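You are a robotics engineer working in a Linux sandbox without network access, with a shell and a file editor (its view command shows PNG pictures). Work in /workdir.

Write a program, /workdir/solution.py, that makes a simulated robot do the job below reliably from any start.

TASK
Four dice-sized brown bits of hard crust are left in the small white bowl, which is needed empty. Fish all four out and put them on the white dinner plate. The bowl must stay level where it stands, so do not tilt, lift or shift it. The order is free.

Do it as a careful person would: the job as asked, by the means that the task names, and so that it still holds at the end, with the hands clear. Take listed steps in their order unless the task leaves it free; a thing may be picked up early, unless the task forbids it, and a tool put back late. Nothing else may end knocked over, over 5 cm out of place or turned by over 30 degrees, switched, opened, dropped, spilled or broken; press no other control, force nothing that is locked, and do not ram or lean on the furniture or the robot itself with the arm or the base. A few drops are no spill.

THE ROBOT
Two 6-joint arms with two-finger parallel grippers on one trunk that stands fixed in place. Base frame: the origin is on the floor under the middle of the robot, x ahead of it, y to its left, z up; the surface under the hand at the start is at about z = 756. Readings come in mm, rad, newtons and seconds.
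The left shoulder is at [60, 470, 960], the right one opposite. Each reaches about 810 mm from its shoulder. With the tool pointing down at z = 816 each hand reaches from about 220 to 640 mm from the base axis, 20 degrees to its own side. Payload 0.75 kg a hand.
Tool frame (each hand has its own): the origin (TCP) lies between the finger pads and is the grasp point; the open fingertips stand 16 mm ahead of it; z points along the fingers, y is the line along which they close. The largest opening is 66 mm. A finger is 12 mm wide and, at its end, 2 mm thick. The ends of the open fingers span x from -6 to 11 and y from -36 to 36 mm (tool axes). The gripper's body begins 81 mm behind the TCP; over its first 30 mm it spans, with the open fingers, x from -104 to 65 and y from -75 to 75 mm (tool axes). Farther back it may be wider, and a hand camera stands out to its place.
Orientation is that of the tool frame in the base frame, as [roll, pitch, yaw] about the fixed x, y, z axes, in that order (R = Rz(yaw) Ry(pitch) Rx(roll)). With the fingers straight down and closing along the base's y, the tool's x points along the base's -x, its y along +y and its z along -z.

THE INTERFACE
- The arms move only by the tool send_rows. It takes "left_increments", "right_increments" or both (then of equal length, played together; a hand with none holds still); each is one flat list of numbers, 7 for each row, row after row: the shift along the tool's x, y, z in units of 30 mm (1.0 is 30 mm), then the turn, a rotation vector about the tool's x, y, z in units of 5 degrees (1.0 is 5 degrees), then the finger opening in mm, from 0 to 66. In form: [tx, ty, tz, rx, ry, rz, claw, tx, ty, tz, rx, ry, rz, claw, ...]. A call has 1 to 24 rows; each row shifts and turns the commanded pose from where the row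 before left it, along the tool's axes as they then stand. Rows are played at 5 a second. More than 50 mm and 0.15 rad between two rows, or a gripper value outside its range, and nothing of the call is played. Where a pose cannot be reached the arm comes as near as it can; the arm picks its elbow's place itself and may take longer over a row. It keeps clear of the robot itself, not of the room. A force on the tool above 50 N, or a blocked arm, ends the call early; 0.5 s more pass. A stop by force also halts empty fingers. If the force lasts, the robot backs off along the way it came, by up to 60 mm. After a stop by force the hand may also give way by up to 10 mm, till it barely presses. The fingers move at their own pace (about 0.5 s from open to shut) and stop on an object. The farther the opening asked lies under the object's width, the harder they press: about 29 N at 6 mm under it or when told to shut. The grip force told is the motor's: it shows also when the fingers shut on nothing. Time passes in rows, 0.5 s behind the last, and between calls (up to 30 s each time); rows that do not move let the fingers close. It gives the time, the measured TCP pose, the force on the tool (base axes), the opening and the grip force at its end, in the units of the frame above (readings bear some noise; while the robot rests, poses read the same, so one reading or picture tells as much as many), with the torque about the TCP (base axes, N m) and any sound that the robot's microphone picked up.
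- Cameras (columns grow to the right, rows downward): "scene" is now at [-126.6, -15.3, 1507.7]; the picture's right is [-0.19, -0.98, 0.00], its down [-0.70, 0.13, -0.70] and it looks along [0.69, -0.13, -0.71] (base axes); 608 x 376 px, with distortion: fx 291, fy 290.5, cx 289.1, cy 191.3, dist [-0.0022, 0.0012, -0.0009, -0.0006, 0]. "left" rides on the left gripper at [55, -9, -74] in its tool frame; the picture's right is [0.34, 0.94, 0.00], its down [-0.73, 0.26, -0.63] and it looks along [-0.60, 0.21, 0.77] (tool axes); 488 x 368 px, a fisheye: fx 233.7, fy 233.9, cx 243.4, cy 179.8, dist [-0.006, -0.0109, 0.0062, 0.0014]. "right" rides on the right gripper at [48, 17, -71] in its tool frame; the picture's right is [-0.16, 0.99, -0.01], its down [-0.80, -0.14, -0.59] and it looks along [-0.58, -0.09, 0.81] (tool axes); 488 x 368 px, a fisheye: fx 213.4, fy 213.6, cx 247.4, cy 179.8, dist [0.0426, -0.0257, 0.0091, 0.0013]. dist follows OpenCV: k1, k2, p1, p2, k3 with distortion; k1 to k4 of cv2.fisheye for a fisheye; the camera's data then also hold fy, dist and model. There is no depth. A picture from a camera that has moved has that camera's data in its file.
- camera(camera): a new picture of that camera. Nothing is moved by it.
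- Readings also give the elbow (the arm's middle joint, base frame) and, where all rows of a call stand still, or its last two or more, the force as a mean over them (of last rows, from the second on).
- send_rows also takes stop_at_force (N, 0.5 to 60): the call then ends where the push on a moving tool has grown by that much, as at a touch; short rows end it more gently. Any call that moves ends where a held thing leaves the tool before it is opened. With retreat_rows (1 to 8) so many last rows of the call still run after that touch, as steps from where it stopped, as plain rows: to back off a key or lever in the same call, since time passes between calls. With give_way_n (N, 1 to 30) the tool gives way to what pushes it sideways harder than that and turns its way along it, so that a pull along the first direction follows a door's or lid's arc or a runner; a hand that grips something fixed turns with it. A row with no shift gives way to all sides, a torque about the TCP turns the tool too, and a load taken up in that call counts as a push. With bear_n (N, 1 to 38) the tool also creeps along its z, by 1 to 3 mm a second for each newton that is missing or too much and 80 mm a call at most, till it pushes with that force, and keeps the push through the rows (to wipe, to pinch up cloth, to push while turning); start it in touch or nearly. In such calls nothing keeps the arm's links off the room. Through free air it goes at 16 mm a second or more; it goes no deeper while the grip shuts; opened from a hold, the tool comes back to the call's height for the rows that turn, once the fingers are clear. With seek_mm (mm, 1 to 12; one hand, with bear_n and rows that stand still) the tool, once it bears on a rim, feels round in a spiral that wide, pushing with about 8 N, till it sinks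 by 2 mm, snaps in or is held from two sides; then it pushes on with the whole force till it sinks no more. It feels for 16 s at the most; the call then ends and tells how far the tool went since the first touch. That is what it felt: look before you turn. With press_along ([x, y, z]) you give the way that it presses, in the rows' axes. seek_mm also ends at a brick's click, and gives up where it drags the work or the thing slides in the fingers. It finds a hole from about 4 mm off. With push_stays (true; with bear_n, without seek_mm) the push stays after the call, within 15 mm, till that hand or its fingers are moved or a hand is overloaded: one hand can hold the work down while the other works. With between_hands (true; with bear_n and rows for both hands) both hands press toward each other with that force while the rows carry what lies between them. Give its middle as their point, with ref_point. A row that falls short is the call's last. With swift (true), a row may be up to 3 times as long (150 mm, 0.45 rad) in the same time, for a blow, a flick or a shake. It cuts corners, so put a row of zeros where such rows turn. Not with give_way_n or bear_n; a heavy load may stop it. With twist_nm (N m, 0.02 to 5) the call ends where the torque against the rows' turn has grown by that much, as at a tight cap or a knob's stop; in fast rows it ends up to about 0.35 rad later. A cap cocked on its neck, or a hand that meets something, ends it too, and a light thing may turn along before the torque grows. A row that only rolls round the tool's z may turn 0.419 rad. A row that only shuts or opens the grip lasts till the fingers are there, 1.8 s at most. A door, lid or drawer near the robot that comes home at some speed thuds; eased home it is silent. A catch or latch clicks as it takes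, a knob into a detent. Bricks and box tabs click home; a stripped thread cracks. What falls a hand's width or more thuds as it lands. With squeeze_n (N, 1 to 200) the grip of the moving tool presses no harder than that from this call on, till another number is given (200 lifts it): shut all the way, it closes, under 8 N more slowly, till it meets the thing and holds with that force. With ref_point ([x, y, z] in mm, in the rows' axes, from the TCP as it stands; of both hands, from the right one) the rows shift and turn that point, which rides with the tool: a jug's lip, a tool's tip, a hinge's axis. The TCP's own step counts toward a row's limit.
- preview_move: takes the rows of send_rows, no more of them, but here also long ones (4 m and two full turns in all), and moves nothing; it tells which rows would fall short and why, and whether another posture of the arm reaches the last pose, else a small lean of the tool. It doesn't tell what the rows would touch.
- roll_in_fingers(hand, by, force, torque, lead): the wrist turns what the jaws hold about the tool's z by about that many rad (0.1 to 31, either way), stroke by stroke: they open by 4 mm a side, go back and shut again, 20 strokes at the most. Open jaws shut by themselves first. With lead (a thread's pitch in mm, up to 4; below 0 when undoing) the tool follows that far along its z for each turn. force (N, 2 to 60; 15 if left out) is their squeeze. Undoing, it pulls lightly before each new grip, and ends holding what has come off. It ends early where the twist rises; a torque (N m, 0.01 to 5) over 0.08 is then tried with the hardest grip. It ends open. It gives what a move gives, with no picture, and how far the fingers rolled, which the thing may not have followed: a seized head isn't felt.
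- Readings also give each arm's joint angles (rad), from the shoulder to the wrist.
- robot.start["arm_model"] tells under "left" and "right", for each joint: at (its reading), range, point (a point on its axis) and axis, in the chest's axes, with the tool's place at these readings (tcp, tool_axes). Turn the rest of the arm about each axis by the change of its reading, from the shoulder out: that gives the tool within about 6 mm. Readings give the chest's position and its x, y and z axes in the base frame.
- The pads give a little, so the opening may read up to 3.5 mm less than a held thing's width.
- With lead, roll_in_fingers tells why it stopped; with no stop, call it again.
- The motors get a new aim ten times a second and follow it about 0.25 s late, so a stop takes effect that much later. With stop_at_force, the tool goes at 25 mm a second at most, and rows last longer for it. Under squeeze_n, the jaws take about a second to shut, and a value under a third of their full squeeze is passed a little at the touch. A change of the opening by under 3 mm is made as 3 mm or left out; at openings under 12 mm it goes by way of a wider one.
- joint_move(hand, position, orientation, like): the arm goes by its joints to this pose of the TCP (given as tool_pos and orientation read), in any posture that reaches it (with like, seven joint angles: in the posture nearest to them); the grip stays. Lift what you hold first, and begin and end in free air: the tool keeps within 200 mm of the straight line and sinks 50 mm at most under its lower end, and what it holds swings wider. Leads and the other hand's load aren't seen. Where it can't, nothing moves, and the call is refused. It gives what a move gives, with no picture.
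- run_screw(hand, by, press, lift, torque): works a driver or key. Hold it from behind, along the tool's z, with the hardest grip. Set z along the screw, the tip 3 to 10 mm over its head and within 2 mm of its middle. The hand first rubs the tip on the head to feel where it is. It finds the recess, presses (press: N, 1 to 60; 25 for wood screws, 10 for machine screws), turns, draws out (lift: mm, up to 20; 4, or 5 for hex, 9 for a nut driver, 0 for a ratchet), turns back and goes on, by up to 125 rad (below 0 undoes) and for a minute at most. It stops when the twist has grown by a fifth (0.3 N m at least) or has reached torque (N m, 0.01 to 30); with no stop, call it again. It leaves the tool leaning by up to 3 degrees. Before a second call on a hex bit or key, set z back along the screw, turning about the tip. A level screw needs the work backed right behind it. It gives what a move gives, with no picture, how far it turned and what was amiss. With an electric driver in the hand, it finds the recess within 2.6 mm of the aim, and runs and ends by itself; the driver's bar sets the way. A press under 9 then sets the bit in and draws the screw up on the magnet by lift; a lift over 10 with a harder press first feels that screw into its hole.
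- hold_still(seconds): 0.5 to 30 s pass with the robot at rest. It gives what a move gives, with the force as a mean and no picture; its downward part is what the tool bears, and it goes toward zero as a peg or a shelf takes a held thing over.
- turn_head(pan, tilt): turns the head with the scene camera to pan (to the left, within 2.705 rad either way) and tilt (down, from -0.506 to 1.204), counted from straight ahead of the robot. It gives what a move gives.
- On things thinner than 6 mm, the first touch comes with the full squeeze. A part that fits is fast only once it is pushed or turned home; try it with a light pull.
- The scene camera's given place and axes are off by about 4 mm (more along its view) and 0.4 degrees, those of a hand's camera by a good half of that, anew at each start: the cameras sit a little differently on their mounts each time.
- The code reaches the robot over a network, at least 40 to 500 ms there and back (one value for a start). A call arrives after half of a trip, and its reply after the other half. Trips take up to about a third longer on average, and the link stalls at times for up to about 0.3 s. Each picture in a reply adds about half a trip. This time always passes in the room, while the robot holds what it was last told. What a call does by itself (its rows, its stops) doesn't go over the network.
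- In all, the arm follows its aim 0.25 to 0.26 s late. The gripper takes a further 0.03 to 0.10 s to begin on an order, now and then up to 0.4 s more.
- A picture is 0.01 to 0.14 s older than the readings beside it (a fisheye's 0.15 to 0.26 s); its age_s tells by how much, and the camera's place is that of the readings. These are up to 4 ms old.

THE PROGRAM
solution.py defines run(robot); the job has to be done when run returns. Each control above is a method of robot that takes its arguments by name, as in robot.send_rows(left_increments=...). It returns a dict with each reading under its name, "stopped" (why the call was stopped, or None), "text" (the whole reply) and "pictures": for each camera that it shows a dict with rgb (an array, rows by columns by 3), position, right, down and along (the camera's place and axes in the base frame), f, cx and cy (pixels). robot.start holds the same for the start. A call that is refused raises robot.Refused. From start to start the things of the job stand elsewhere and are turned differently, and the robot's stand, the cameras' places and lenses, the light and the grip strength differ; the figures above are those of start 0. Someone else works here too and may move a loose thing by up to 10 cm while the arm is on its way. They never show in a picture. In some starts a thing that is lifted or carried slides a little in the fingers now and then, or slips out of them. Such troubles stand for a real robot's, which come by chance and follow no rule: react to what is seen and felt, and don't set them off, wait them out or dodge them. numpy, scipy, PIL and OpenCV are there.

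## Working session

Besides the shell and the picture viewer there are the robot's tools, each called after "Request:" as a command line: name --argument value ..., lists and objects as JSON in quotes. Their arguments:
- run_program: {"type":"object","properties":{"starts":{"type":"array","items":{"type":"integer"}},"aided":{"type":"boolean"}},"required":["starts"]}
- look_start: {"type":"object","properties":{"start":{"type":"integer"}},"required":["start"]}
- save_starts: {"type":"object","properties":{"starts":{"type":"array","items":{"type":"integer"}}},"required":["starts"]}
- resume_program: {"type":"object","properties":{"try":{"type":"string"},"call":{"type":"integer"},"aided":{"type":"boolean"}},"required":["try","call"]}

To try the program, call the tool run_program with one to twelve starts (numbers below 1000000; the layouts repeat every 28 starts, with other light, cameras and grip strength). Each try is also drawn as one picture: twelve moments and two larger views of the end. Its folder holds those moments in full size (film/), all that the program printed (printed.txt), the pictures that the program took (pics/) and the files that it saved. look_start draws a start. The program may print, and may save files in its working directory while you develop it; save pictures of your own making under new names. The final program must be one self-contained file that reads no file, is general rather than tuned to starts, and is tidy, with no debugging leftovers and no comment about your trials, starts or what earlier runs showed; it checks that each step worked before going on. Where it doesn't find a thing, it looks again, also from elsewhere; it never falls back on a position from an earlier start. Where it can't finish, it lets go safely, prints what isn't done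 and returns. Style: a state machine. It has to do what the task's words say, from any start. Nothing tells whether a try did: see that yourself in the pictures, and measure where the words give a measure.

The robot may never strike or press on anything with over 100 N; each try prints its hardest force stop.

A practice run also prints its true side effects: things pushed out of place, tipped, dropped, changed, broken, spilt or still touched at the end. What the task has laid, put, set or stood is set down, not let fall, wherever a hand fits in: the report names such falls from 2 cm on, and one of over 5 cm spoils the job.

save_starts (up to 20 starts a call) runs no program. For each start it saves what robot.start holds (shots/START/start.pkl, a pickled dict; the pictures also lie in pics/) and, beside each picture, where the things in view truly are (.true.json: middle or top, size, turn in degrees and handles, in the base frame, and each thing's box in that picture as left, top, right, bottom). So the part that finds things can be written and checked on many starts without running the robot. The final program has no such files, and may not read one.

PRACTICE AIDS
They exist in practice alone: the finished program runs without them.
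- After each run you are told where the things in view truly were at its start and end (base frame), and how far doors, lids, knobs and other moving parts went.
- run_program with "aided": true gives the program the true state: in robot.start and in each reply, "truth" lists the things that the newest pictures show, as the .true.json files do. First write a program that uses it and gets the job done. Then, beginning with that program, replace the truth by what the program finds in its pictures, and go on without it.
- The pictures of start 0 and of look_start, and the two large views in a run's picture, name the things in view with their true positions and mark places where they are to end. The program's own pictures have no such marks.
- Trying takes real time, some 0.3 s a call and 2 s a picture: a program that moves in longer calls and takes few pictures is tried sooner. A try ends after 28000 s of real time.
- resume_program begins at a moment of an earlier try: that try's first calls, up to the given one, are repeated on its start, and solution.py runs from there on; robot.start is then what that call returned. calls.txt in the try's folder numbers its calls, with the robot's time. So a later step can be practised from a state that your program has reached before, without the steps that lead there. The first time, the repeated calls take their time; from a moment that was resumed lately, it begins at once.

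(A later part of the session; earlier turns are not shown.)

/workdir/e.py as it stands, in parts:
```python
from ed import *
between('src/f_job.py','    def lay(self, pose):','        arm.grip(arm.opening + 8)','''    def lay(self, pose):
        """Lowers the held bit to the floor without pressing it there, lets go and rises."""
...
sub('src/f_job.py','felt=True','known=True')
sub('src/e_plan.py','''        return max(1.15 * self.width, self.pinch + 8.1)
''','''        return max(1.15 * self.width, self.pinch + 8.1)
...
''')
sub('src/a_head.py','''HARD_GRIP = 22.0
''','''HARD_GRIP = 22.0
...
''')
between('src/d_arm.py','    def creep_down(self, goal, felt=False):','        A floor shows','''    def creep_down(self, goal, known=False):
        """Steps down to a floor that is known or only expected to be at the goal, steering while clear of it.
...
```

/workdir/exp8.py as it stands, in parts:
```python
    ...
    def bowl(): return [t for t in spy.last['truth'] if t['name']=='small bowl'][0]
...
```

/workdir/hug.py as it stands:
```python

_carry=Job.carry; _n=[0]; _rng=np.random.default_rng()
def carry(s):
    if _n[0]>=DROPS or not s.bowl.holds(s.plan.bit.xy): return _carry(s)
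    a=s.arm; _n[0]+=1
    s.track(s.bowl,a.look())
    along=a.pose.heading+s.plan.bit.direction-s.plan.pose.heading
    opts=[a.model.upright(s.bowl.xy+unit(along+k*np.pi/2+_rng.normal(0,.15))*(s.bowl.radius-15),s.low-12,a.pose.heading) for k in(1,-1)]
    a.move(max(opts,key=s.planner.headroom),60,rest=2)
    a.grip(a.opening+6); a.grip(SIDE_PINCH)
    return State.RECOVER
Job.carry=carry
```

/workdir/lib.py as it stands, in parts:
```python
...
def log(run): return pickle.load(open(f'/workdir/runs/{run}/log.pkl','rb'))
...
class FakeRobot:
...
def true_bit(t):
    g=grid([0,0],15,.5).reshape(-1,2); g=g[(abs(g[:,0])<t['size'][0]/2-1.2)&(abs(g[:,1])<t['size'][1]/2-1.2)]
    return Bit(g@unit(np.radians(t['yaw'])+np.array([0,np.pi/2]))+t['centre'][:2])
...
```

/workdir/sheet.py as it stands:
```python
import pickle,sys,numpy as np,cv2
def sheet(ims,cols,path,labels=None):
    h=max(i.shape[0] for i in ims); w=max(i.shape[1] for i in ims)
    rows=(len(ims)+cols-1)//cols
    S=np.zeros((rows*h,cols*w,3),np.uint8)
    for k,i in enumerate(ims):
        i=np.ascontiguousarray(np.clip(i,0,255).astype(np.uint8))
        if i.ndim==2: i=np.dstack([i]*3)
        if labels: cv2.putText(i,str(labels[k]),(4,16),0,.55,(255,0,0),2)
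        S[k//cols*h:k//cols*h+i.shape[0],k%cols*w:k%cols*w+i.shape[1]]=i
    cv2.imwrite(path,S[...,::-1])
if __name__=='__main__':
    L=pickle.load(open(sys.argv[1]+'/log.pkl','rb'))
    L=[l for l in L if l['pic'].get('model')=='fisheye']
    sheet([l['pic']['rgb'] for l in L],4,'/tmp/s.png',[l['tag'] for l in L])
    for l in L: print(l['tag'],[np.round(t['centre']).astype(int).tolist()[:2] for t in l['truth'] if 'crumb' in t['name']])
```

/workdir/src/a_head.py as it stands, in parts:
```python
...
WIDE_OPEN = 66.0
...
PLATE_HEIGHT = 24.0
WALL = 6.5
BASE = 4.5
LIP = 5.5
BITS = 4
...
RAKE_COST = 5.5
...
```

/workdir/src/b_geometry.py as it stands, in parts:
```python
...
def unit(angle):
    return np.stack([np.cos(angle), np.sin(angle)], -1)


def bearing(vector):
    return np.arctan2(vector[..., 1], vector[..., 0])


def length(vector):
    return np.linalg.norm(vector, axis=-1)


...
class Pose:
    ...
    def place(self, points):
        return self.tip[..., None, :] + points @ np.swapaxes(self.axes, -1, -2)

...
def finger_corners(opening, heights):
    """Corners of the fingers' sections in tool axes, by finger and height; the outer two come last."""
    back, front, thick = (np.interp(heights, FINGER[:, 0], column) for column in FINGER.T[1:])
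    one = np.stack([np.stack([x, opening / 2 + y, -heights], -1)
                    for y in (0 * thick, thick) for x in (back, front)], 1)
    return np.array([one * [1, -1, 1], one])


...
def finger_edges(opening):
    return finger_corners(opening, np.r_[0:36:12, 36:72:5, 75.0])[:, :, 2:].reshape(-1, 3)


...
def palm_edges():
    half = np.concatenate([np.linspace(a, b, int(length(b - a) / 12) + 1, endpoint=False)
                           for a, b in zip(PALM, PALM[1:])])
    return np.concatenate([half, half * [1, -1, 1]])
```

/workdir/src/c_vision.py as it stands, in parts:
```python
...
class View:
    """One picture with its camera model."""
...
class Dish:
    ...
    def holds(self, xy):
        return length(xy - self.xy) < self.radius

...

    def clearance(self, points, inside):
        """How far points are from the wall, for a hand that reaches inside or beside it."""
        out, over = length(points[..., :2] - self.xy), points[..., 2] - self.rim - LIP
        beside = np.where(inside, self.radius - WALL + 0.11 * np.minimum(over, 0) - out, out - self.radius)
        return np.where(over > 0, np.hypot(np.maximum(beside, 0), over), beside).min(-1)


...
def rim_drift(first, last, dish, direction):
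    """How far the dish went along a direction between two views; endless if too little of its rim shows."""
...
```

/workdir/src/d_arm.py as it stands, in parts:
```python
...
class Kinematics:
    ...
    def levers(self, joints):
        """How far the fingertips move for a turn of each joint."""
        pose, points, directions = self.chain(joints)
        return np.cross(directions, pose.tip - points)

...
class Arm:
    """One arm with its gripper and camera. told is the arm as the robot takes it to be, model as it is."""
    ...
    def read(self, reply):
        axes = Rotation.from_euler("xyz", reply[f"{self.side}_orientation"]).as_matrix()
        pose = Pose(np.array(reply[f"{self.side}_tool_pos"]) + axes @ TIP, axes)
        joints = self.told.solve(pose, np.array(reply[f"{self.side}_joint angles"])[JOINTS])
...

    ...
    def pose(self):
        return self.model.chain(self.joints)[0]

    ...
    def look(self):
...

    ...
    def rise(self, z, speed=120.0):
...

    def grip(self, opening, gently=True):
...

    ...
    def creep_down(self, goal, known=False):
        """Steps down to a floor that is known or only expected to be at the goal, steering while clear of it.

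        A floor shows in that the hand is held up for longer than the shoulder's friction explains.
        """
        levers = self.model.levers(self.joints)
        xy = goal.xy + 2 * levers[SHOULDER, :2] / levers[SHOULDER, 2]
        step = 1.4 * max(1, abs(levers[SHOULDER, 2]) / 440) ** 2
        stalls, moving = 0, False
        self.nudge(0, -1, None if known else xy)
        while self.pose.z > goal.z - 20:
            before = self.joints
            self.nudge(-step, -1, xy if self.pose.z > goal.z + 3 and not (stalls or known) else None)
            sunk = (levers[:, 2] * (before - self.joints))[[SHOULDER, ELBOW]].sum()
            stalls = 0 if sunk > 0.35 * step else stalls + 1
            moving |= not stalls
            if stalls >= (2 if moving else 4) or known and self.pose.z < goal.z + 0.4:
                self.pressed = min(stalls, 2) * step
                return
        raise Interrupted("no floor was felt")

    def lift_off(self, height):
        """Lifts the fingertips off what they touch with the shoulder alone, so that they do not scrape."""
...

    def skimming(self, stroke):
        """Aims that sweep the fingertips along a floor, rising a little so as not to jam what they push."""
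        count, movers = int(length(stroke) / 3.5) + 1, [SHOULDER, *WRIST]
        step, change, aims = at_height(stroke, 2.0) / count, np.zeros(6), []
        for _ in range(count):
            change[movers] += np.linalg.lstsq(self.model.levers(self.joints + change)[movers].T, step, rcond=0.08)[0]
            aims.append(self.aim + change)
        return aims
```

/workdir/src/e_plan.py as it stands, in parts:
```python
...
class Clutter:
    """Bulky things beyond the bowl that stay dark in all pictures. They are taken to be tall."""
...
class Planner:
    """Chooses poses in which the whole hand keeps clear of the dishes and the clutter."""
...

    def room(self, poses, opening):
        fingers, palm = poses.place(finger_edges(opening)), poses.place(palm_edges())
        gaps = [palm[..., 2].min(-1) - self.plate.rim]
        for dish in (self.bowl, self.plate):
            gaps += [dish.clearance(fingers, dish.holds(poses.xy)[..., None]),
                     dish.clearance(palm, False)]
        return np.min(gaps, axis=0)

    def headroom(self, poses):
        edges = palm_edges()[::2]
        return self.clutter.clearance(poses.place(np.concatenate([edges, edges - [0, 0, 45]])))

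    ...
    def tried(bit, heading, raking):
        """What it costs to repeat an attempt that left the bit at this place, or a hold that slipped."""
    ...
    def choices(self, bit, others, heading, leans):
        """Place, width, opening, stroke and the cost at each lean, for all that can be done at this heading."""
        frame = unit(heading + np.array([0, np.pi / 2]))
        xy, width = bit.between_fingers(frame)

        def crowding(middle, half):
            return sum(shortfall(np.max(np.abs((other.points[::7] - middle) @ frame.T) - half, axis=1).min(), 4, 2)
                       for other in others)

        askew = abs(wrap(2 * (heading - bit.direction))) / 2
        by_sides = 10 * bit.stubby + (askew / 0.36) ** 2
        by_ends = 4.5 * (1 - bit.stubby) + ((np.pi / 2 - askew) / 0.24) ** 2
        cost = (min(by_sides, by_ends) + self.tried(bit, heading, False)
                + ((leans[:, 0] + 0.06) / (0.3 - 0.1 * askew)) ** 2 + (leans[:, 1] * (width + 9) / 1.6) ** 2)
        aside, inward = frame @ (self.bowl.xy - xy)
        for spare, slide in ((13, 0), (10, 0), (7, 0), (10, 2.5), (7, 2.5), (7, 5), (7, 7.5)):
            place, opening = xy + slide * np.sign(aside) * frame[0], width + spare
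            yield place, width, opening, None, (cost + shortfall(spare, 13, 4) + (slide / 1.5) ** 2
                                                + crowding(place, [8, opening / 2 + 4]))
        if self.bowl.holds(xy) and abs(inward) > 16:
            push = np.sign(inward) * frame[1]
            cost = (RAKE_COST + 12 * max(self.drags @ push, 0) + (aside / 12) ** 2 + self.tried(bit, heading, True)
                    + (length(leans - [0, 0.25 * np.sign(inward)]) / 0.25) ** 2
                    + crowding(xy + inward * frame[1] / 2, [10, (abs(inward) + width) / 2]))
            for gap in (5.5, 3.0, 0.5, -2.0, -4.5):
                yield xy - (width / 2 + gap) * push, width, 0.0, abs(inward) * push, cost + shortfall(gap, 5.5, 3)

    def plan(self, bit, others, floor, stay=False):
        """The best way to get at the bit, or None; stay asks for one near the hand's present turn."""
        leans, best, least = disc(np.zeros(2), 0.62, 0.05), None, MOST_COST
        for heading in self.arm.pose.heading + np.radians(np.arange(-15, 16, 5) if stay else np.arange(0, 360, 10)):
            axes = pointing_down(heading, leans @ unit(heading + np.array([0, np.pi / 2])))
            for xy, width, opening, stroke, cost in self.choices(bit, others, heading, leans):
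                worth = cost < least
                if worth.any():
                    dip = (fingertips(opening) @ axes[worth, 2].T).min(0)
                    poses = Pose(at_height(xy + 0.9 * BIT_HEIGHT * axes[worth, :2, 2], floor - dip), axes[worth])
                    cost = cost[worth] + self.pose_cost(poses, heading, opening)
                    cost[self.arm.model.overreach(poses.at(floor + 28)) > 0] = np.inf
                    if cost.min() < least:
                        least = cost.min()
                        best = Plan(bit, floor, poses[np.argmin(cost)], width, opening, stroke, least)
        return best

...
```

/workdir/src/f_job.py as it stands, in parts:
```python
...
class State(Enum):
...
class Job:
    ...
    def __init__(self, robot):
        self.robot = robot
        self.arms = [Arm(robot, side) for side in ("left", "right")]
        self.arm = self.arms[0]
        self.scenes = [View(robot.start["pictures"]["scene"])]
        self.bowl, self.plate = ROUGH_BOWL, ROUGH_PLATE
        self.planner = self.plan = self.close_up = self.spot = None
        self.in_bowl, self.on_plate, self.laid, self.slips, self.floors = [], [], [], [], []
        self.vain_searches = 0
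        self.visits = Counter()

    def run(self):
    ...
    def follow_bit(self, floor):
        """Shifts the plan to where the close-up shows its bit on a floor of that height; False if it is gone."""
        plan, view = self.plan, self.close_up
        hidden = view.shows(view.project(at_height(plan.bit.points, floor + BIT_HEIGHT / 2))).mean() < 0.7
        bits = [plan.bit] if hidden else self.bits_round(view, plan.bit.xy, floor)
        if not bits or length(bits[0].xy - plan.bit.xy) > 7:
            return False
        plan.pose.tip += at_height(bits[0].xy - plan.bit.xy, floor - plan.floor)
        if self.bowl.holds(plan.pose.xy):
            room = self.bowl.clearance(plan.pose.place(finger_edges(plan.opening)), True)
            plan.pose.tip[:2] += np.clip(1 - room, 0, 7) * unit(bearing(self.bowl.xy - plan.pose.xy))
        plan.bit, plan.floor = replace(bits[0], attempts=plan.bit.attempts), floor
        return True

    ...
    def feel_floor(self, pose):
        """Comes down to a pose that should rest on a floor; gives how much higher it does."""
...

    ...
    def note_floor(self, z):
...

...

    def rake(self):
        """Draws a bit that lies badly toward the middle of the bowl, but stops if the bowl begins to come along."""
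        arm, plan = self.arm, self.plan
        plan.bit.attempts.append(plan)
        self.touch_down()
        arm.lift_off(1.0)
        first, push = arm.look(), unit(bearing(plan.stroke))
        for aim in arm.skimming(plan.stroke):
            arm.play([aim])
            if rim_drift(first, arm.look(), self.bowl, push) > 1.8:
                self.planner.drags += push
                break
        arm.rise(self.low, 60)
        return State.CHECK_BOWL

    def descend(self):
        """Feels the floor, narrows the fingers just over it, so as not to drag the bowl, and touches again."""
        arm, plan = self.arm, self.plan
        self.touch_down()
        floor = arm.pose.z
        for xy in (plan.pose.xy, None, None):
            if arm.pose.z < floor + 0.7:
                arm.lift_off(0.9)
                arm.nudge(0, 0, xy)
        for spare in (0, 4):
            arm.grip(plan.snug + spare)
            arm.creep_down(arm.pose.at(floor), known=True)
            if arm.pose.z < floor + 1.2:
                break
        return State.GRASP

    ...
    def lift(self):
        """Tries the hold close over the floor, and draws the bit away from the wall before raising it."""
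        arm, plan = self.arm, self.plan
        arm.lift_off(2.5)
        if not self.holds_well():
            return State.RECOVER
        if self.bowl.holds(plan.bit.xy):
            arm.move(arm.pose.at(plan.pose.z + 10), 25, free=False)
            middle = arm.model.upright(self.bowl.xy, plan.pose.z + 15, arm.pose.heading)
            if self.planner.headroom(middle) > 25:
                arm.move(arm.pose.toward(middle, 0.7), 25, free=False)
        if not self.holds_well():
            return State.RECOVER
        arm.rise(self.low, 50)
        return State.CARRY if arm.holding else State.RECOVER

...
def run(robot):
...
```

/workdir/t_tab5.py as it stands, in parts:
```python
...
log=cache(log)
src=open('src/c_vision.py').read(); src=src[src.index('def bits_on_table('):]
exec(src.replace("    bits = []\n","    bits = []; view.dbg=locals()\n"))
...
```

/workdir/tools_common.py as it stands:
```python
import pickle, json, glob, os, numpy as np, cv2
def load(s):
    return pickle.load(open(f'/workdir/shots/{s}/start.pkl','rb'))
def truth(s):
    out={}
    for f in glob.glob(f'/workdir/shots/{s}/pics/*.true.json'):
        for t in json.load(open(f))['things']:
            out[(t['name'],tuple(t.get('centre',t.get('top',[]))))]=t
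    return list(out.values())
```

```bash
cd /workdir && cp -r src old/src_065 && python - <<'EOF'
def sub(f,a,b):
    s=open(f).read(); assert s.count(a)==1,(f,a,s.count(a)); open(f,'w').write(s.replace(a,b))
def cut(f,a,b,new):
    s=open(f).read(); i=s.index(a); j=s.index(b,i) if b else len(s); open(f,'w').write(s[:i]+new+s[j:])
sub('src/b_geometry.py','''    return finger_corners(opening, np.r_[0:36:12, 36:72:5, 75.0])[:, :, 2:].reshape(-1, 3)
''','''    return finger_corners(opening, np.r_[0, 18, 36:72:5, 75.0]).reshape(2, -1, 3)
''')
cut('src/c_vision.py','    def clearance(self, points, inside):','\n\nROUGH_BOWL','''    def inner_radius(self, z):
        return self.radius - WALL + WALL_SLOPE * np.minimum(z - self.rim - LIP, 0)

    def clearance(self, points, inside):
        """How far points are from the wall, for a part of the hand that reaches inside or beside it."""
        out, over = length(points[..., :2] - self.xy), points[..., 2] - self.rim - LIP
        beside = np.where(inside, self.inner_radius(points[..., 2]) - out, out - self.radius)
        return np.where(over > 0, np.hypot(np.maximum(beside, 0), over), beside).min(-1)

    def finger_room(self, poses, opening):
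        fingers = map(poses.place, finger_edges(opening))
        return np.minimum(*(self.clearance(points, self.holds(points[..., :1, :2])) for points in fingers))
''')
sub('src/a_head.py','WALL = 6.5\n','WALL = 6.5\nWALL_SLOPE = 0.11\n')
cut('src/e_plan.py','    def room(self','    def headroom','''    def room(self, poses, opening):
        palm = poses.place(palm_edges())
        gaps = [palm[..., 2].min(-1) - self.plate.rim]
        for dish in (self.bowl, self.plate):
            gaps += [dish.finger_room(poses, opening), dish.clearance(palm, False)]
        return np.min(gaps, axis=0)

''')
cut('src/e_plan.py','        if self.bowl.holds(xy) and abs(inward) > 16:','    def plan(self','''        if self.bowl.holds(xy) and abs(inward) > max(16, 2 * abs(aside)):
            push, wall = np.sign(inward) * frame[1], self.bowl.inner_radius(self.bowl.floor)
            gap = min(np.sqrt((wall - 2) ** 2 - aside ** 2) - abs(inward) - width / 2, 8)
            behind = xy - (width / 2 + gap) * push
            opening = self.bowl.radius + 10 - length(behind - self.bowl.xy)
            stroke = min((WIDE_OPEN - opening) / 2, 15)
            cost = (RAKE_COST + 12 * max(self.drags @ push, 0) + (aside / 12) ** 2 + self.tried(bit, heading, True)
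                    + (length(leans) / 0.2) ** 2 + crowding(xy + stroke * push / 2, [10, (stroke + width) / 2]))
            yield behind - opening / 2 * push, width, opening, stroke * push, cost

''')
sub('src/e_plan.py','((13, 0), (10, 0), (7, 0), (10, 2.5), (7, 2.5), (7, 5), (7, 7.5))','((13, 0), (10, 0), (7, 0), (7, 3), (7, 6))')
sub('src/e_plan.py','(slide / 1.5) ** 2','slide ** 2')
cut('src/d_arm.py','\n    def skimming',None,'')
sub('src/f_job.py','''        if self.bowl.holds(plan.pose.xy):
            room = self.bowl.clearance(plan.pose.place(finger_edges(plan.opening)), True)
''','''        if self.bowl.holds(plan.bit.xy):
            room = self.bowl.finger_room(plan.pose, plan.opening)
''')
cut('src/f_job.py','    def rake(self):','    def descend','''    def rake(self):
        """Astride the wall, one finger edges down behind the bit; the jaws open and so push it toward the middle."""
        arm, plan = self.arm, self.plan
        plan.bit.attempts.append(plan)
        self.feel_floor(plan.pose)
        for _ in range(3):
            if arm.pose.z > plan.pose.z + 2.5:
                arm.lift_off(0.9)
                arm.grip(arm.claw - 4)
                arm.creep_down(plan.pose)
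        self.note_floor(plan.floor + arm.pose.z - plan.pose.z)
        arm.lift_off(0.9)
        first, push = arm.look(), unit(bearing(plan.stroke))
        while arm.claw < plan.opening + 2 * length(plan.stroke) - 3:
            arm.grip(arm.claw + 6)
            if rim_drift(first, arm.look(), self.bowl, push) > 1.8:
                self.planner.drags += push
                break
        arm.rise(self.low, 60)
        return State.CHECK_BOWL

''')
EOF
cat > t_hug.py <<'EOF'
from lib import *
from multiprocessing import Pool
import os
def job(run):
    D=log(run); L=D['log']
    views=[View(D['start']['pictures']['scene'])]+[View(l['pic']) for l in L[:10] if l['cam']=='scene']
    i=[k for k,l in enumerate(L) if l['tag']=='CHECK_BOWL'][0]
    l=L[i]; b,p=dish(L[i+1]['bowl']),dish(l['plate']); C=Clutter(views,b,p,b.floor-BASE)
    a=Arm(FakeRobot(D['start']),l['h']); a.joints=a.read(l['r'])[0]; a.model.zero=l['zero']
    P=Planner(a,b,p,C); out=[]; t=time.time()
    for rel in (90,):
        row=[]
        for ang in range(0,360,30):
            for r in np.arange(60,20,-.5):
                bit=true_bit(dict(size=[20,11],yaw=ang+rel,centre=b.xy+r*unit(np.radians(ang))))
                if length(bit.points-b.xy).max()+1.2<b.radius-11.5: break
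            g=P.plan(bit,[],b.floor)
            row.append('       --' if not g else '%s%3.0f/%2.0f%+3.0f'%('p' if g.stroke is None else ' ',g.cost,np.degrees(length(g.pose.lean)),min(P.headroom(g.pose),99)))
        out.append('|'.join(row))
    return f'{int(run.split("start")[1])%28:2d} '+' | '.join(out)+' %.1fs'%((time.time()-t)/12)
if __name__=='__main__':
    R={}
    for r in sorted(os.listdir('runs')):
        if '040'<=r[:3]<='052' and os.path.exists(f'runs/{r}/log.pkl'): R[int(r.split('start')[1])%28]=r
    for o in Pool(2).map(job,[R[k] for k in sorted(R)]): print(o)
EOF
python t_hug.py
```

```text
 1   16/ 0+51|  16/ 6+53|  15/ 6+52|  15/ 6+78|  15/ 6+99|  15/ 6+99|  15/ 6+99|  16/ 0+99|  15/ 0+99|  15/ 0+99|  15/ 0+67|  15/ 0+50 0.8s
 5   15/ 3+59|  15/ 3+50|  15/ 3+90|  15/ 3+99|  15/ 3+99|  15/ 3+99|  14/ 3+99|  14/ 3+99|  14/ 3+57|  15/ 3+67|  15/ 3+44|  16/ 0+30 0.7s
 6   16/ 3+34|  15/ 3+58|  15/ 0+44|  15/ 0+96|  15/ 3+99|  15/ 3+99|  15/ 3+99|  15/ 3+99|  15/ 3+75|  15/ 3+41|  15/ 0+56|  18/ 6+34 0.8s
 7   15/ 3+68|  15/ 3+55|  15/ 3+87|  15/ 3+99|  15/ 3+99|  15/ 6+99|  15/ 6+99|  15/ 6+99|  15/ 6+94|  15/ 6+59|  15/ 6+65|  15/ 3+55 0.8s
 8   15/ 3+52|  14/ 3+42|  14/ 3+95|  14/ 3+99|  14/ 3+99|  14/ 3+99|  14/ 3+99|  14/ 3+97|  14/ 3+48|  15/ 3+58|  16/ 4+45|  16/ 4+43 0.7s
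 9   15/ 3+39|  18/ 3+22|  16/ 0+32|  15/ 3+50|  14/ 3+40|  14/ 3+91|  14/ 3+99|  14/ 3+99|  14/ 3+99|  14/ 3+99|  14/ 3+52|  15/ 3+61 0.8s
10 p 64/20+21|  64/15+17|  15/ 3+33|  14/ 3+40|  14/ 3+56|  14/ 3+67|  14/ 3+55|  17/ 6+38|  19/ 4+27|p 64/20+20|       --|  75/12 -4 1.1s
11   16/ 6+37|  16/ 6+34|  15/ 6+67|  15/ 6+99|  15/ 6+99|  15/ 0+99|  15/ 0+99|  15/ 0+99|  15/ 0+61|  15/ 6+70|  15/ 6+46|  17/ 6+28 0.8s
12   14/ 3+81|  14/ 3+99|  14/ 3+99|  14/ 3+99|  14/ 3+99|  14/ 3+99|  14/ 3+99|  14/ 3+76|  14/ 3+51|  14/ 3+40|  16/ 4+32|  14/ 3+53 0.6s
13 p 64/23+29|p 63/23+43|  17/ 6+55|  14/ 3+62|  14/ 3+99|  14/ 3+99|  14/ 3+99|  13/ 3+83|  15/ 6+33|  18/10+51|       --|p 65/23+29 1.0s
14   17/ 4+33|  14/ 3+50|  14/ 3+61|  14/ 3+99|  14/ 3+99|  14/ 3+99|  14/ 3+99|  14/ 3+85|  15/ 3+32|  14/ 3+40|  17/ 4+28|  19/ 6+26 0.7s
15   16/ 6+38|  16/ 0+71|  15/ 6+59|  15/ 6+99|  15/ 6+99|  15/ 0+99|  15/ 0+99|  15/ 0+99|  15/ 0+66|  16/ 6+76|  15/ 6+55|  17/ 6+31 0.8s
16   17/ 3+35|  18/ 3+38|  16/ 9+40|  15/ 0+71|  16/ 0+99|  16/ 6+99|  15/ 6+99|  15/ 6+99|  15/ 6+68|  16/ 0+73|  16/ 3+42|  62/ 3+16 0.9s
17   16/ 3+38|  16/ 6+35|  15/ 6+58|  15/ 6+91|  15/ 6+99|  15/ 0+99|  15/ 0+99|  15/ 0+99|  15/ 0+96|  15/ 0+57|  15/ 6+68|  15/ 6+40 0.8s
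18   15/ 0+97|  15/ 0+90|  15/ 0+99|  15/ 0+99|  15/ 3+98|  15/ 3+95|  15/ 3+99|  14/ 3+99|  15/ 3+99|  15/ 3+99|  15/ 3+95|  15/ 3+94 0.8s
19 p 59/20+61|  21/15+23|  21/15+25|  14/ 3+73|  14/ 3+74|  14/ 3+99|  14/ 3+99|  14/ 3+99|  14/ 3+74|  14/ 3+74|  14/ 3+39|  18/ 3+21 1.0s
```

```bash
cd /workdir && (cat src/*.py; echo "DROPS=4; Job.MOST_VISITS=40"; cat hug.py dev.py) > solution.py; cat > gw.sh <<'EOF'
#!/bin/bash
for d in runs/$1*; do echo $d; grep -E ' G [0-9]+s' $d/trace.txt | grep -E "${2:-.}" | sed -E 's/^ *[0-9.]+ G //; s/ >[-+][0-9.]+//g; s/ t[0-9]+//g; s/ (o[0-9]+)\.[0-9]/ \1/g; s/ =[0-9.]+//; s/ s[0-9]+ r/ r/' | cut -c1-190; done
EOF
chmod +x gw.sh
```

```text
(no output)
```

Request:
run_program --starts '[31,37,45]' --aided true

```text
start 31: the simulator could not run this start; take another

start 37: the simulator could not run this start; take another

start 45: the simulator could not run this start; take another
```

```bash
cd /workdir; df -h . /tmp | cat; du -sh runs; ls -la runs | tail -5; ls -la runs/066* 2>/dev/null | head -30; python -c "import solution; print('imports ok')"; free -m
```

```text
Filesystem      Size  Used Avail Use% Mounted on
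/dev/vda        252G  6.8G   75G   9% /
/dev/vda        252G  6.8G   75G   9% /
5.2G	runs
drwxr-xr-x   4 agent agent 4096 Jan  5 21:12 065_start43
drwxr-xr-x   4 agent agent 4096 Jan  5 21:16 065_start45
drwxr-xr-x   4 agent agent 4096 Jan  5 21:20 066_start31
drwxr-xr-x   4 agent agent 4096 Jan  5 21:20 066_start37
drwxr-xr-x   4 agent agent 4096 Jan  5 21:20 066_start45
runs/066_start31:
total 132
drwxr-xr-x   4 agent agent  4096 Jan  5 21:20 .
drwxr-xr-x 153 agent agent  4096 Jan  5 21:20 ..
drwxr-xr-x   2 agent agent 12288 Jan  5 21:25 .link
drwxr-xr-x   2 agent agent  4096 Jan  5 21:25 pics
-rw-r--r--   1 agent agent     0 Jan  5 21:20 printed.txt
-rw-r--r--   1 agent agent 72291 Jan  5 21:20 solution.py
-rw-r--r--   1 agent agent 29339 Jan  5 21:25 trace.txt

runs/066_start37:
total 148
drwxr-xr-x   4 agent agent  4096 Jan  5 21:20 .
drwxr-xr-x 153 agent agent  4096 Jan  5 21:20 ..
drwxr-xr-x   2 agent agent 20480 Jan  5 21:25 .link
drwxr-xr-x   2 agent agent  4096 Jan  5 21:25 pics
-rw-r--r--   1 agent agent   125 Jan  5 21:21 printed.txt
-rw-r--r--   1 agent agent 72291 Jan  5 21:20 solution.py
-rw-r--r--   1 agent agent 36516 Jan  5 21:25 trace.txt

runs/066_start45:
total 140
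drwxr-xr-x   4 agent agent  4096 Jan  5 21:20 .
drwxr-xr-x 153 agent agent  4096 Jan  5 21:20 ..
drwxr-xr-x   2 agent agent 16384 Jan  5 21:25 .link
drwxr-xr-x   2 agent agent  4096 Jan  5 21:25 pics
-rw-r--r--   1 agent agent   125 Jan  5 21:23 printed.txt
-rw-r--r--   1 agent agent 72291 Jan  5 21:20 solution.py
-rw-r--r--   1 agent agent 29008 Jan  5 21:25 trace.txt
imports ok
               total        used        free      shared  buff/cache   available
Mem:            3983         410        3244          13         573        3573
Swap:              0           0           0
```

```bash
cd /workdir; for s in 31 37 45; do tail -2 runs/066_start$s/trace.txt | cut -c1-160; done; ./gw.sh 066; ls src; grep -n "def rake" -A24 src/f_job.py
```

```text
 325.8    plan [ 422.  -688.8] [ 450.5 -679.3  768.4] h108 l[0. 0.] o33 a11 room 8.0 head 129 $5.5
 325.8 ALIGN
 302.5       g [416.5 742.  769.6] [-10.1, -7.1, 3.8] ([419, 739, 768], -94.0, 0, 18) [[442.0, 720.0]] o 25.1 0.1
 303.3       g [415.8 742.1 768.7] [-11.5, -6.8, 2.6] ([419, 739, 768], -94.0, 0, 18) [[442.0, 720.0]] o 25.1 0.0
 329.5       g [320.2 212.3 772.8] [3.9, -2.0, -8.4] ([322, 209, 773], 34.0, 0, 17) [[341.0, 160.0]] o 41.9 0.0
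 329.5    pic 39 left
runs/066_start31
42s l-11,0 w15/28 R7 c18x12 a80 r23 $1 f-3 e1,-3 ^+2.1 o18 g1 v+0.2(1) o13 g4(1) ^+4.7 o13 g4 ok B2
110s l23,-3 w14/27 R6 c23x12 a-14 r38 $3 f-1 e-3,2 ^+3.7 o16 v-0.4 o10 g10(2) ^+2.5 o10 g9 ok B2
172s l0,0 w18/45 R11 c23x12 a44 r21 $6 f-1 e-1,2 ^+1.7(1) o50 o56 o62 o65 z+1.8 r51 D0.0 raked B1
218s l-11,-3 w17/27 R6 c19x12 a-86 r18 $6 f-1 e-1,2(1) ^+1.0 o20 v-0.3 o16 g3(1) ^+3.3 o16 g3 ok B3
276s l-3,0 w11/25 R2 c18x12 a-21 r52 $14 f+6 e-1,-0 ^+2.6(1) o21 v-5.9 ^+1.7 o26 o32 o38 o44 o50 o56(1) z+1.8 r33 D0.0 raked B2
runs/066_start37
33s l20,0 w12/25 R5 c21x12 a-12 r38 $2 f+5 e0,-0 ^+1.8 o12 v-0.4 o9 g3(38) FAIL B38
76s l-3,-3 w16/26 R6 c18x11 a62 r17 $1 f-1 e-1,-2 ^+1.2 ^+2.9 o15 g24 v-0.3 o17 g4 ^+4.9 o17 g4 ok B0
124s l20,-3 w12/19 R4 c21x13 a-7 r43 $11 f+3 e-0,0 ^+1.7 o14 v-0.7 o7 g3 ^+5.7 o4 g0 FAIL B0
163s l-3,0 w15/28 R6 c21x13 a11 r12 $8 f-3 e-1,-3 ^+2.8(1) o15 v-0.2 o10 g6(2) ^+2.4 o10 g6 ok B3
209s l-3,0 w10/24 R3 c21x13 a-9 r48 $14 f+7 e0,0 ^+1.3 o21 v-9.6 ^+2.8 o26(1) o32(2) z+2.8 r49 D1.0 raked B3
250s l-3,0 w10/24 R2 c18x11 a-23 r50 $14 f+5 e1,-0 ^+0.9 o19 v-6.8 ^+1.9 o26 o32 o38 o44 o50 o56 z+2.9 r44 D1.0 raked B0
runs/066_start45
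39s l-14,0 w16/26 R6 c17x11 a80 r29 $2 f-3 e-1,-1 ^+0.9 o18 v+0.3 o16 g4 ^+3.2 o16 g4 ok B0
105s l-11,0 w19/32 R7 c20x12 a-87 r20 $6 f-1 e1,2 ^+2.0 o22 v+0.1 o18 g5 ^+3.2 o17 g6 ok B0
169s l14,0 w17/27 R5 c17x12 a72 r33 $7 f-0 e-1,0 ^+1.1 o20 v+0.2 o16 g2 FAIL B0
222s l0,0 w14/31 R7 c17x11 a6 r34 $6 f-0 e0,1 ^+1.2 o37 o43 o49 o55 o61(1) z+2.9 r53 D0.0 raked B1
267s l0,0 w14/42 R9 c17x12 a19 r24 $12 f-0 e-0,1 ^+2.6 o48 o53(1) o60 o65 z+3.2 r53 D0.0 raked B1
a_head.py
b_geometry.py
c_vision.py
d_arm.py
e_plan.py
f_job.py
286:    def rake(self):
287-        """Astride the wall, one finger edges down behind the bit; the jaws open and so push it toward the middle."""
288-        arm, plan = self.arm, self.plan
289-        plan.bit.attempts.append(plan)
290-        self.feel_floor(plan.pose)
291-        for _ in range(3):
292-            if arm.pose.z > plan.pose.z + 2.5:
293-                arm.lift_off(0.9)
294-                arm.grip(arm.claw - 4)
295-                arm.creep_down(plan.pose)
296-        self.note_floor(plan.floor + arm.pose.z - plan.pose.z)
297-        arm.lift_off(0.9)
298-        first, push = arm.look(), unit(bearing(plan.stroke))
299-        while arm.claw < plan.opening + 2 * length(plan.stroke) - 3:
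300-            arm.grip(arm.claw + 6)
301-            if rim_drift(first, arm.look(), self.bowl, push) > 1.8:
302-                self.planner.drags += push
303-                break
304-        arm.rise(self.low, 60)
305-        return State.CHECK_BOWL
306-
307-    def descend(self):
308-        """Feels the floor, narrows the fingers just over it, so as not to drag the bowl, and touches again."""
309-        arm, plan = self.arm, self.plan
310-        self.touch_down()
```

```bash
cd /workdir && sed -n '/ALIGN/,/FAIL/p' runs/066_start37/trace.txt | head -24 | cut -c1-150; echo; sed -n '/ 12[34].. DESCEND/,/FAIL/p' runs/066_start37/trace.txt | head -14 | cut -c1-150; grep -h "felt" runs/0[45]*/trace.txt | awk '{print int($3+10.5)-10}' | sort -n | uniq -c | tr '\n' ' '
```

```text
  27.8 ALIGN
  30.0       grip [408.9 700.6 833.4] [0.1, -0.9, 4.2] ([411, 704, 768], -71.0, 0, 21) [[411.0, 738.0]] o 25.1 0.1
  31.0    move [411.4 699.8 823.9] h97 l[20.1  0. ] err [ 0.8 -0.8 -0.4] F [1.8, 0.0, 4.9] o 25.1
  32.7    move [411.4 699.8 791.7] h97 l[20.1  0. ] err [-0.  -0.5 -1.2] F [2.8, 2.0, 4.0] o 25.1
  32.7    pic 10 left
  32.7    bits [410.1 702.3]:178 [385.4 738.3]:61 [397.4 766.9]:162
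  32.7 DESCEND
  34.3    move [410.9 699.9 778.7] h97 l[20.1  0. ] err [ 0.3 -0.5  0.1] F [2.8, 1.9, 5.3] o 25.1
  35.1       g [411.  699.  777.1] [-5.4, -5.3, 3.4] ([411, 704, 768], -71.0, 0, 21) [[411.0, 738.0]] o 25.1 0.0
  35.9       g [411.3 700.  775.9] [-7.4, -6.7, 4.0] ([411, 704, 768], -71.0, 0, 21) [[411.0, 738.0]] o 25.1 0.1
  36.8       g [410.9 700.3 774.7] [-6.6, -7.2, 4.2] ([411, 704, 768], -71.0, 0, 21) [[411.0, 738.0]] o 25.1 0.1
  37.6       g [410.9 700.3 774.6] [-4.0, -4.0, 4.6] ([411, 704, 768], -71.0, 0, 21) [[411.0, 738.0]] o 25.1 0.0
  38.4       g [409.7 699.2 771.5] [-10.1, -10.7, 3.3] ([411, 704, 768], -71.0, 0, 21) [[411.0, 738.0]] o 25.1 0.0
  39.2       g [411.6 699.7 771.1] [-3.1, -3.6, 4.3] ([411, 704, 768], -71.0, 0, 21) [[411.0, 738.0]] o 25.1 0.1
  40.0       g [411.3 700.4 770.5] [-2.3, -1.9, 4.1] ([411, 704, 768], -71.0, 0, 21) [[411.0, 738.0]] o 25.1 0.1
  40.0    felt 4.8
  40.0    bits [410.8 701.5]:162 [387. 736.]:59 [398.6 763.5]:150
  41.0       g [410.8 700.5 770.3] [6.3, 5.3, -6.2] ([411, 704, 768], -71.0, 0, 21) [[411.0, 738.0]] o 25.1 0.1
  41.9       g [410.8 700.5 770.3] [5.0, 2.5, -6.9] ([411, 704, 768], -71.0, 0, 21) [[411.0, 738.0]] o 25.1 0.1
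  42.8       g [410.7 700.3 770.5] [6.7, 5.4, -7.1] ([411, 704, 768], -71.0, 0, 21) [[411.0, 738.0]] o 25.1 0.1
  43.6       g [411.4 701.3 772.3] [5.5, 3.6, -8.5] ([411, 704, 768], -71.0, 0, 21) [[411.0, 738.0]] o 25.1 0.1
  44.4       g [412.5 699.3 772.4] [7.9, 5.9, -5.2] ([411, 704, 768], -71.0, 0, 21) [[411.0, 738.0]] o 25.1 0.0
  45.9       grip [412.1 698.7 772.6] [6.7, 6.0, -4.1] ([411, 704, 768], -71.0, 0, 21) [[411.0, 738.0]] o 12.2 0.0
  46.7       g [411.9 698.7 772.4] [0.8, 0.8, 1.7] ([411, 704, 768], -71.0, 0, 21) [[411.0, 738.0]] o 12.2 0.0

 124.4 DESCEND
 126.1    move [413.3 759.3 776.6] h-49 l[20.1 -2.9] err [-1.1 -1.8 -1.5] F [-8.6, -5.2, 5.0] o 19.1
 126.9       g [415.1 760.3 776. ] [-11.1, -6.5, 5.2] ([420, 753, 767], 138.0, 0, 21) [[443.0, 719.0]] o 19.1 0.1
 127.7       g [415.3 760.4 776. ] [-7.0, -4.0, 3.8] ([420, 753, 767], 138.0, 0, 21) [[443.0, 719.0]] o 19.1 0.2
 128.5       g [415.  760.  775.2] [-8.9, -4.9, 4.8] ([420, 753, 767], 138.0, 0, 21) [[443.0, 719.0]] o 19.1 0.0
 129.3       g [413.4 758.9 773.3] [-10.1, -4.8, 3.0] ([420, 753, 767], 138.0, 0, 21) [[443.0, 719.0]] o 19.1 0.0
 130.1       g [414.7 760.5 773.1] [2.1, 1.1, 5.6] ([420, 753, 767], 138.0, 0, 21) [[443.0, 719.0]] o 19.1 0.0
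 130.9       g [413.9 759.7 770.6] [-8.3, -4.4, 3.4] ([420, 753, 767], 138.0, 0, 21) [[443.0, 719.0]] o 19.1 0.1
 131.7       g [413.9 759.8 770.6] [0.4, -0.2, 3.9] ([420, 753, 767], 138.0, 0, 21) [[443.0, 719.0]] o 19.1 0.1
 132.5       g [413.6 759.6 770.2] [-9.8, -4.9, 5.7] ([420, 753, 767], 138.0, 0, 21) [[443.0, 719.0]] o 18.8 0.0
 132.5    felt 2.5
 132.5    bits [390.7 730.2]:43 [396.  750.5]:96 [414.1 757.1]:174
 133.4       g [413.7 759.1 770.6] [-4.6, -1.9, -4.1] ([420, 753, 767], 138.0, 0, 21) [[443.0, 719.0]] o 19.1 0.0
 134.2       g [413.6 759.3 770.8] [1.9, -0.7, -5.2] ([420, 753, 767], 138.0, 0, 21) [[443.0, 719.0]] o 19.1 0.0
      1 -7       1 -5       5 -4      15 -3      19 -2      45 -1      87 0      32 1      21 2      13 3       3 4       3 5       1 6       3 7       1 8 
```

```bash
cd /workdir && cat > t_stall.py <<'EOF'
from lib import *
import os
for run in sorted(os.listdir('runs')):
    if run[:3] not in('051','065') or not os.path.exists(f'runs/{run}/log.pkl'): continue
    D=log(run); J=D['J']; side=J[-1][0]; a=Arm(FakeRobot(D['start']),side); J=[j for j in J if j[0]==side]
    seqs=[[]]; lev=[]
    for p,q in zip(J,J[1:]):
        if q[1]!='follow' and q[4]==1:
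            L=a.model.levers(p[3])[:,2]; da=(q[2]-p[2])[1]*L[1]; dq=((q[3]-p[3])*L)[[1,2]].sum(); step=1.4*max(1,abs(L[1])/440)**2
            if abs(da+step)<.1*step: seqs[-1].append(-dq/step); lev.append(abs(L[1])); continue
        if seqs[-1]: seqs.append([])
    mid=[]
    for s in seqs:
        s=np.array(s); m=np.flatnonzero(s>.35)
        if len(m)>1: mid+=list(s[m[0]+1:m[-1]])
    mid=np.array(mid); print(run,len(mid),'lever %.0f'%np.median(lev),'stall %.2f'%(mid<.35).mean(),'jump>2: %.3f >2.7: %.3f max %.1f'%((mid>2).mean(),(mid>2.7).mean(),mid.max()))
EOF
python t_stall.py
```

```text
051_start40 46 lever 385 stall 0.13 jump>2: 0.022 >2.7: 0.000 max 2.2
051_start41 23 lever 573 stall 0.17 jump>2: 0.043 >2.7: 0.000 max 2.2
051_start42 45 lever 447 stall 0.24 jump>2: 0.000 >2.7: 0.000 max 2.0
051_start43 42 lever 433 stall 0.24 jump>2: 0.024 >2.7: 0.024 max 2.8
051_start44 33 lever 455 stall 0.21 jump>2: 0.030 >2.7: 0.000 max 2.0
051_start45 54 lever 410 stall 0.15 jump>2: 0.000 >2.7: 0.000 max 1.9
051_start46 39 lever 390 stall 0.10 jump>2: 0.026 >2.7: 0.000 max 2.2
051_start47 35 lever 475 stall 0.26 jump>2: 0.057 >2.7: 0.029 max 2.8
065_start31 91 lever 412 stall 0.19 jump>2: 0.011 >2.7: 0.000 max 2.4
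065_start34 46 lever 494 stall 0.15 jump>2: 0.022 >2.7: 0.000 max 2.4
065_start37 78 lever 415 stall 0.13 jump>2: 0.064 >2.7: 0.000 max 2.2
065_start41 42 lever 533 stall 0.14 jump>2: 0.048 >2.7: 0.000 max 2.5
065_start43 81 lever 409 stall 0.26 jump>2: 0.037 >2.7: 0.000 max 2.5
065_start45 103 lever 407 stall 0.16 jump>2: 0.029 >2.7: 0.000 max 2.4
```

```bash
cd /workdir && cat > edit.py <<'EOF'
def sub(f,a,b):
    s=open(f).read(); assert s.count(a)==1,(f,a,s.count(a)); open(f,'w').write(s.replace(a,b))
def cut(f,a,b,new):
    s=open(f).read(); i=s.index(a); j=s.index(b,i) if b else len(s); open(f,'w').write(s[:i]+new+s[j:])
EOF
python - <<'EOF'
from edit import *
sub('src/d_arm.py','''            if stalls >= (2 if moving else 4) or known and self.pose.z < goal.z + 0.4:
                self.pressed = min(stalls, 2) * step
''','''            early = not known and self.pose.z > goal.z + 1
            if stalls >= (2 + early if moving else 4) or known and self.pose.z < goal.z + 0.4:
                self.pressed = min(stalls, 2 + early) * step
''')
EOF
(cat src/*.py; echo "DROPS=4; Job.MOST_VISITS=40"; cat hug.py dev.py) > solution.py
```

```text
(no output)
```

Request:
run_program --starts '[31,37,45]' --aided true

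```text
start 31: the program ran to its end; ended at 1226 s after 757 calls; force stops 0; side effects: none; picture: runs/067_start31/film.png
truly, at the start (base frame, mm): crumb of crust middle [377.0, -726.0, 770.0], turned 143.0 degrees; dinner plate middle [502.0, -943.0, 774.0], turned 93.0 degrees; crumb of crust middle [438.0, -717.0, 771.0], turned -24.0 degrees; small bowl middle [397.0, -708.0, 792.0], turned 28.0 degrees
truly, at the end (base frame, mm): crumb of crust middle [450.0, -807.0, 766.0], turned -15.0 degrees; dinner plate middle [503.0, -943.0, 774.0], turned 93.0 degrees; crumb of crust middle [513.0, -911.0, 772.0], turned -17.0 degrees; crumb of crust middle [380.0, -655.0, 770.0], turned 9.0 degrees; crumb of crust middle [532.0, -943.0, 770.0], turned 62.0 degrees; small bowl middle [388.0, -706.0, 792.0], turned 27.0 degrees; blank coaster middle [563.0, -770.0, 765.0], turned 15.0 degrees; badge press lever middle [314.0, -982.0, 879.0], turned to -0.0 degrees (shut 0.0, open 21.0); eraser middle [709.0, -751.0, 773.0], turned -162.0 degrees; badge blank middle [195.0, -950.0, 767.0], turned -131.0 degrees; badge press middle [318.0, -1025.0, 832.0], turned -174.0 degrees; nail polish cap middle [109.0, -922.0, 819.0], turned -172.0 degrees; crumpled paper middle [735.0, -670.0, 785.0], turned 69.0 degrees; nail polish bottle middle [109.0, -922.0, 785.0], turned -172.0 degrees; badge blank middle [203.0, -1022.0, 767.0], turned -177.0 degrees; gel polish cap middle [125.0, -1006.0, 819.0], turned -174.0 degrees
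truly, parts that move: badge press lever turns from 0 (shut) to 21 (open) degrees: -0 at the start, -0 to -0 on the way, -0 at the end; desk top drawer slides from 0 (shut) to 447 (open) mm: 0 at the start, 0 to 0 on the way, 0 at the end; heat press start button slides from 0 (shut) to 2 (open) mm: -0 at the start, -0 to -0 on the way, -0 at the end; heat press platen turns from 0 (shut) to 80 (open) degrees: -0 at the start, -0 to -0 on the way, -0 at the end
LIFT was interrupted: stopped in row 5 (right hand): the held thing left the tool; the commanded pose is now the measured one
CARRY was interrupted: stopped in row 10 (right hand): the held thing left the tool; the commanded pose is now the measured one
Not done: 2 of the 4 bits were last seen on the plate, 1 in the bowl.
LOCA1 APPR41 GRAS8 RAKE5 SET_2 bowl 9

start 37: the program ran to its end; ended at 791 s after 754 calls; force stops 0; side effects: none; picture: runs/067_start37/film.png
truly, at the start (base frame, mm): dinner plate middle [482.0, 957.0, 771.0], turned 143.0 degrees; crumb of crust middle [396.0, 767.0, 767.0], turned 138.0 degrees; small bowl middle [411.0, 738.0, 788.0], turned 154.0 degrees
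truly, at the end (base frame, mm): crumb of crust middle [512.0, 951.0, 770.0], turned 39.0 degrees; dinner plate middle [482.0, 957.0, 771.0], turned 143.0 degrees; crumb of crust middle [449.0, 948.0, 768.0], turned 28.0 degrees; crumb of crust middle [473.0, 917.0, 768.0], turned 179.0 degrees; crumb of crust middle [484.0, 968.0, 768.0], turned 23.0 degrees; small bowl middle [392.0, 737.0, 788.0], turned 151.0 degrees; badge press lever middle [648.0, 860.0, 877.0], turned to -0.0 degrees (shut 0.0, open 21.0); blank coaster middle [303.0, 965.0, 763.0], turned 96.0 degrees; badge press middle [667.0, 899.0, 830.0], turned -26.0 degrees; heat press start button middle [586.0, 1080.0, 777.0], slid to -0.0 (shut 0.0, open 2.0); gold bangle middle [408.0, 1140.0, 764.0], turned -40.0 degrees; glue stick cap middle [280.0, 1144.0, 836.0], turned -40.0 degrees; glue stick middle [280.0, 1144.0, 797.0], turned -40.0 degrees; silver ring middle [721.0, 1000.0, 763.0], turned -40.0 degrees; eraser middle [179.0, 934.0, 765.0], turned 30.0 degrees; heat press platen middle [619.0, 1189.0, 818.0], turned to -0.0 degrees (shut 0.0, open 80.0)
truly, parts that move: badge press lever turns from 0 (shut) to 21 (open) degrees: -0 at the start, -0 to -0 on the way, -0 at the end; desk top drawer slides from 0 (shut) to 447 (open) mm: 28.4 at the start, 28.4 to 28.4 on the way, 28.4 at the end; heat press start button slides from 0 (shut) to 2 (open) mm: -0 at the start, -0 to -0 on the way, -0 at the end; heat press platen turns from 0 (shut) to 80 (open) degrees: -0 at the start, -0 to -0 on the way, -0 at the end
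CARRY was interrupted: stopped in row 11 (left hand): the held thing left the tool; the commanded pose is now the measured one
LOCA1 APPR19 GRAS8 RAKE8 SET_3 bowl 19

start 45: the program ran to its end; ended at 1173 s after 822 calls; force stops 0; side effects: none; picture: runs/067_start45/film.png
truly, at the start (base frame, mm): crumb of crust middle [355.0, 131.0, 773.0], turned 34.0 degrees; dinner plate middle [529.0, 246.0, 778.0], turned 95.0 degrees; crumb of crust middle [356.0, 178.0, 773.0], turned -47.0 degrees; crumb of crust middle [303.0, 141.0, 773.0], turned -97.0 degrees; crumb of crust middle [318.0, 184.0, 773.0], turned -117.0 degrees; small bowl middle [340.0, 161.0, 795.0], turned 75.0 degrees; nail polish cap middle [530.0, -109.0, 822.0], turned -41.0 degrees; blank coaster middle [317.0, 410.0, 768.0], turned 129.0 degrees; badge press lever middle [601.0, 82.0, 882.0], turned to -0.0 degrees (shut 0.0, open 21.0); nail polish bottle middle [530.0, -109.0, 788.0], turned -41.0 degrees; badge blank middle [565.0, -40.0, 770.0], turned -90.0 degrees; eraser middle [358.0, 498.0, 771.0], turned -38.0 degrees; crumpled paper middle [275.0, 543.0, 788.0], turned 135.0 degrees; gel polish cap middle [622.0, -107.0, 822.0], turned -85.0 degrees; top coat cap middle [597.0, -159.0, 822.0], turned -85.0 degrees; gel polish bottle middle [622.0, -107.0, 788.0], turned -85.0 degrees
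truly, at the end (base frame, mm): crumb of crust middle [551.0, 252.0, 775.0], turned 81.0 degrees; dinner plate middle [529.0, 246.0, 778.0], turned 95.0 degrees; crumb of crust middle [518.0, 276.0, 777.0], turned -82.0 degrees; crumb of crust middle [534.0, 228.0, 776.0], turned -107.0 degrees; crumb of crust middle [505.0, 244.0, 776.0], turned -170.0 degrees; small bowl middle [339.0, 158.0, 795.0], turned 75.0 degrees; badge press lever middle [601.0, 82.0, 882.0], turned to -0.0 degrees (shut 0.0, open 21.0); heat press start button middle [714.0, 289.0, 782.0], slid to -0.0 (shut 0.0, open 2.0); badge press middle [644.0, 86.0, 835.0], turned -85.0 degrees; gold bangle middle [630.0, 457.0, 769.0], turned -85.0 degrees; silver ring middle [755.0, 137.0, 769.0], turned -85.0 degrees; glue stick cap middle [541.0, 549.0, 842.0], turned -85.0 degrees; heat press platen middle [814.0, 343.0, 824.0], turned to -0.0 degrees (shut 0.0, open 80.0); blank coaster middle [317.0, 410.0, 768.0], turned 129.0 degrees; glue stick middle [541.0, 549.0, 803.0], turned -85.0 degrees; heat press middle [812.0, 343.0, 795.0], turned -85.0 degrees
truly, parts that move: badge press lever turns from 0 (shut) to 21 (open) degrees: -0 at the start, -0 to -0 on the way, -0 at the end; label maker m key slides from 0 (shut) to 2 (open) mm: -0 at the start, -0 to -0 on the way, -0 at the end; label maker delete button slides from 0 (shut) to 2 (open) mm: -0 at the start, -0 to -0 on the way, -0 at the end; desk top drawer slides from 0 (shut) to 447 (open) mm: 0 at the start, 0 to 0 on the way, 0 at the end; heat press start button slides from 0 (shut) to 2 (open) mm: -0 at the start, -0 to -0 on the way, -0 at the end; label maker v key slides from 0 (shut) to 2 (open) mm: -0 at the start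, -0 to -0 on the way, -0 at the end; label maker c key slides from 0 (shut) to 2 (open) mm: -0 at the start, -0 to -0 on the way, -0 at the end; label maker x key slides from 0 (shut) to 2 (open) mm: -0 at the start, -0 to -0 on the way, -0 at the end
LIFT was interrupted: stopped in row 1 (left hand): the held thing left the tool; the commanded pose is now the measured one
LOCA1 APPR25 GRAS9 RAKE8 SET_4 bowl 3
```

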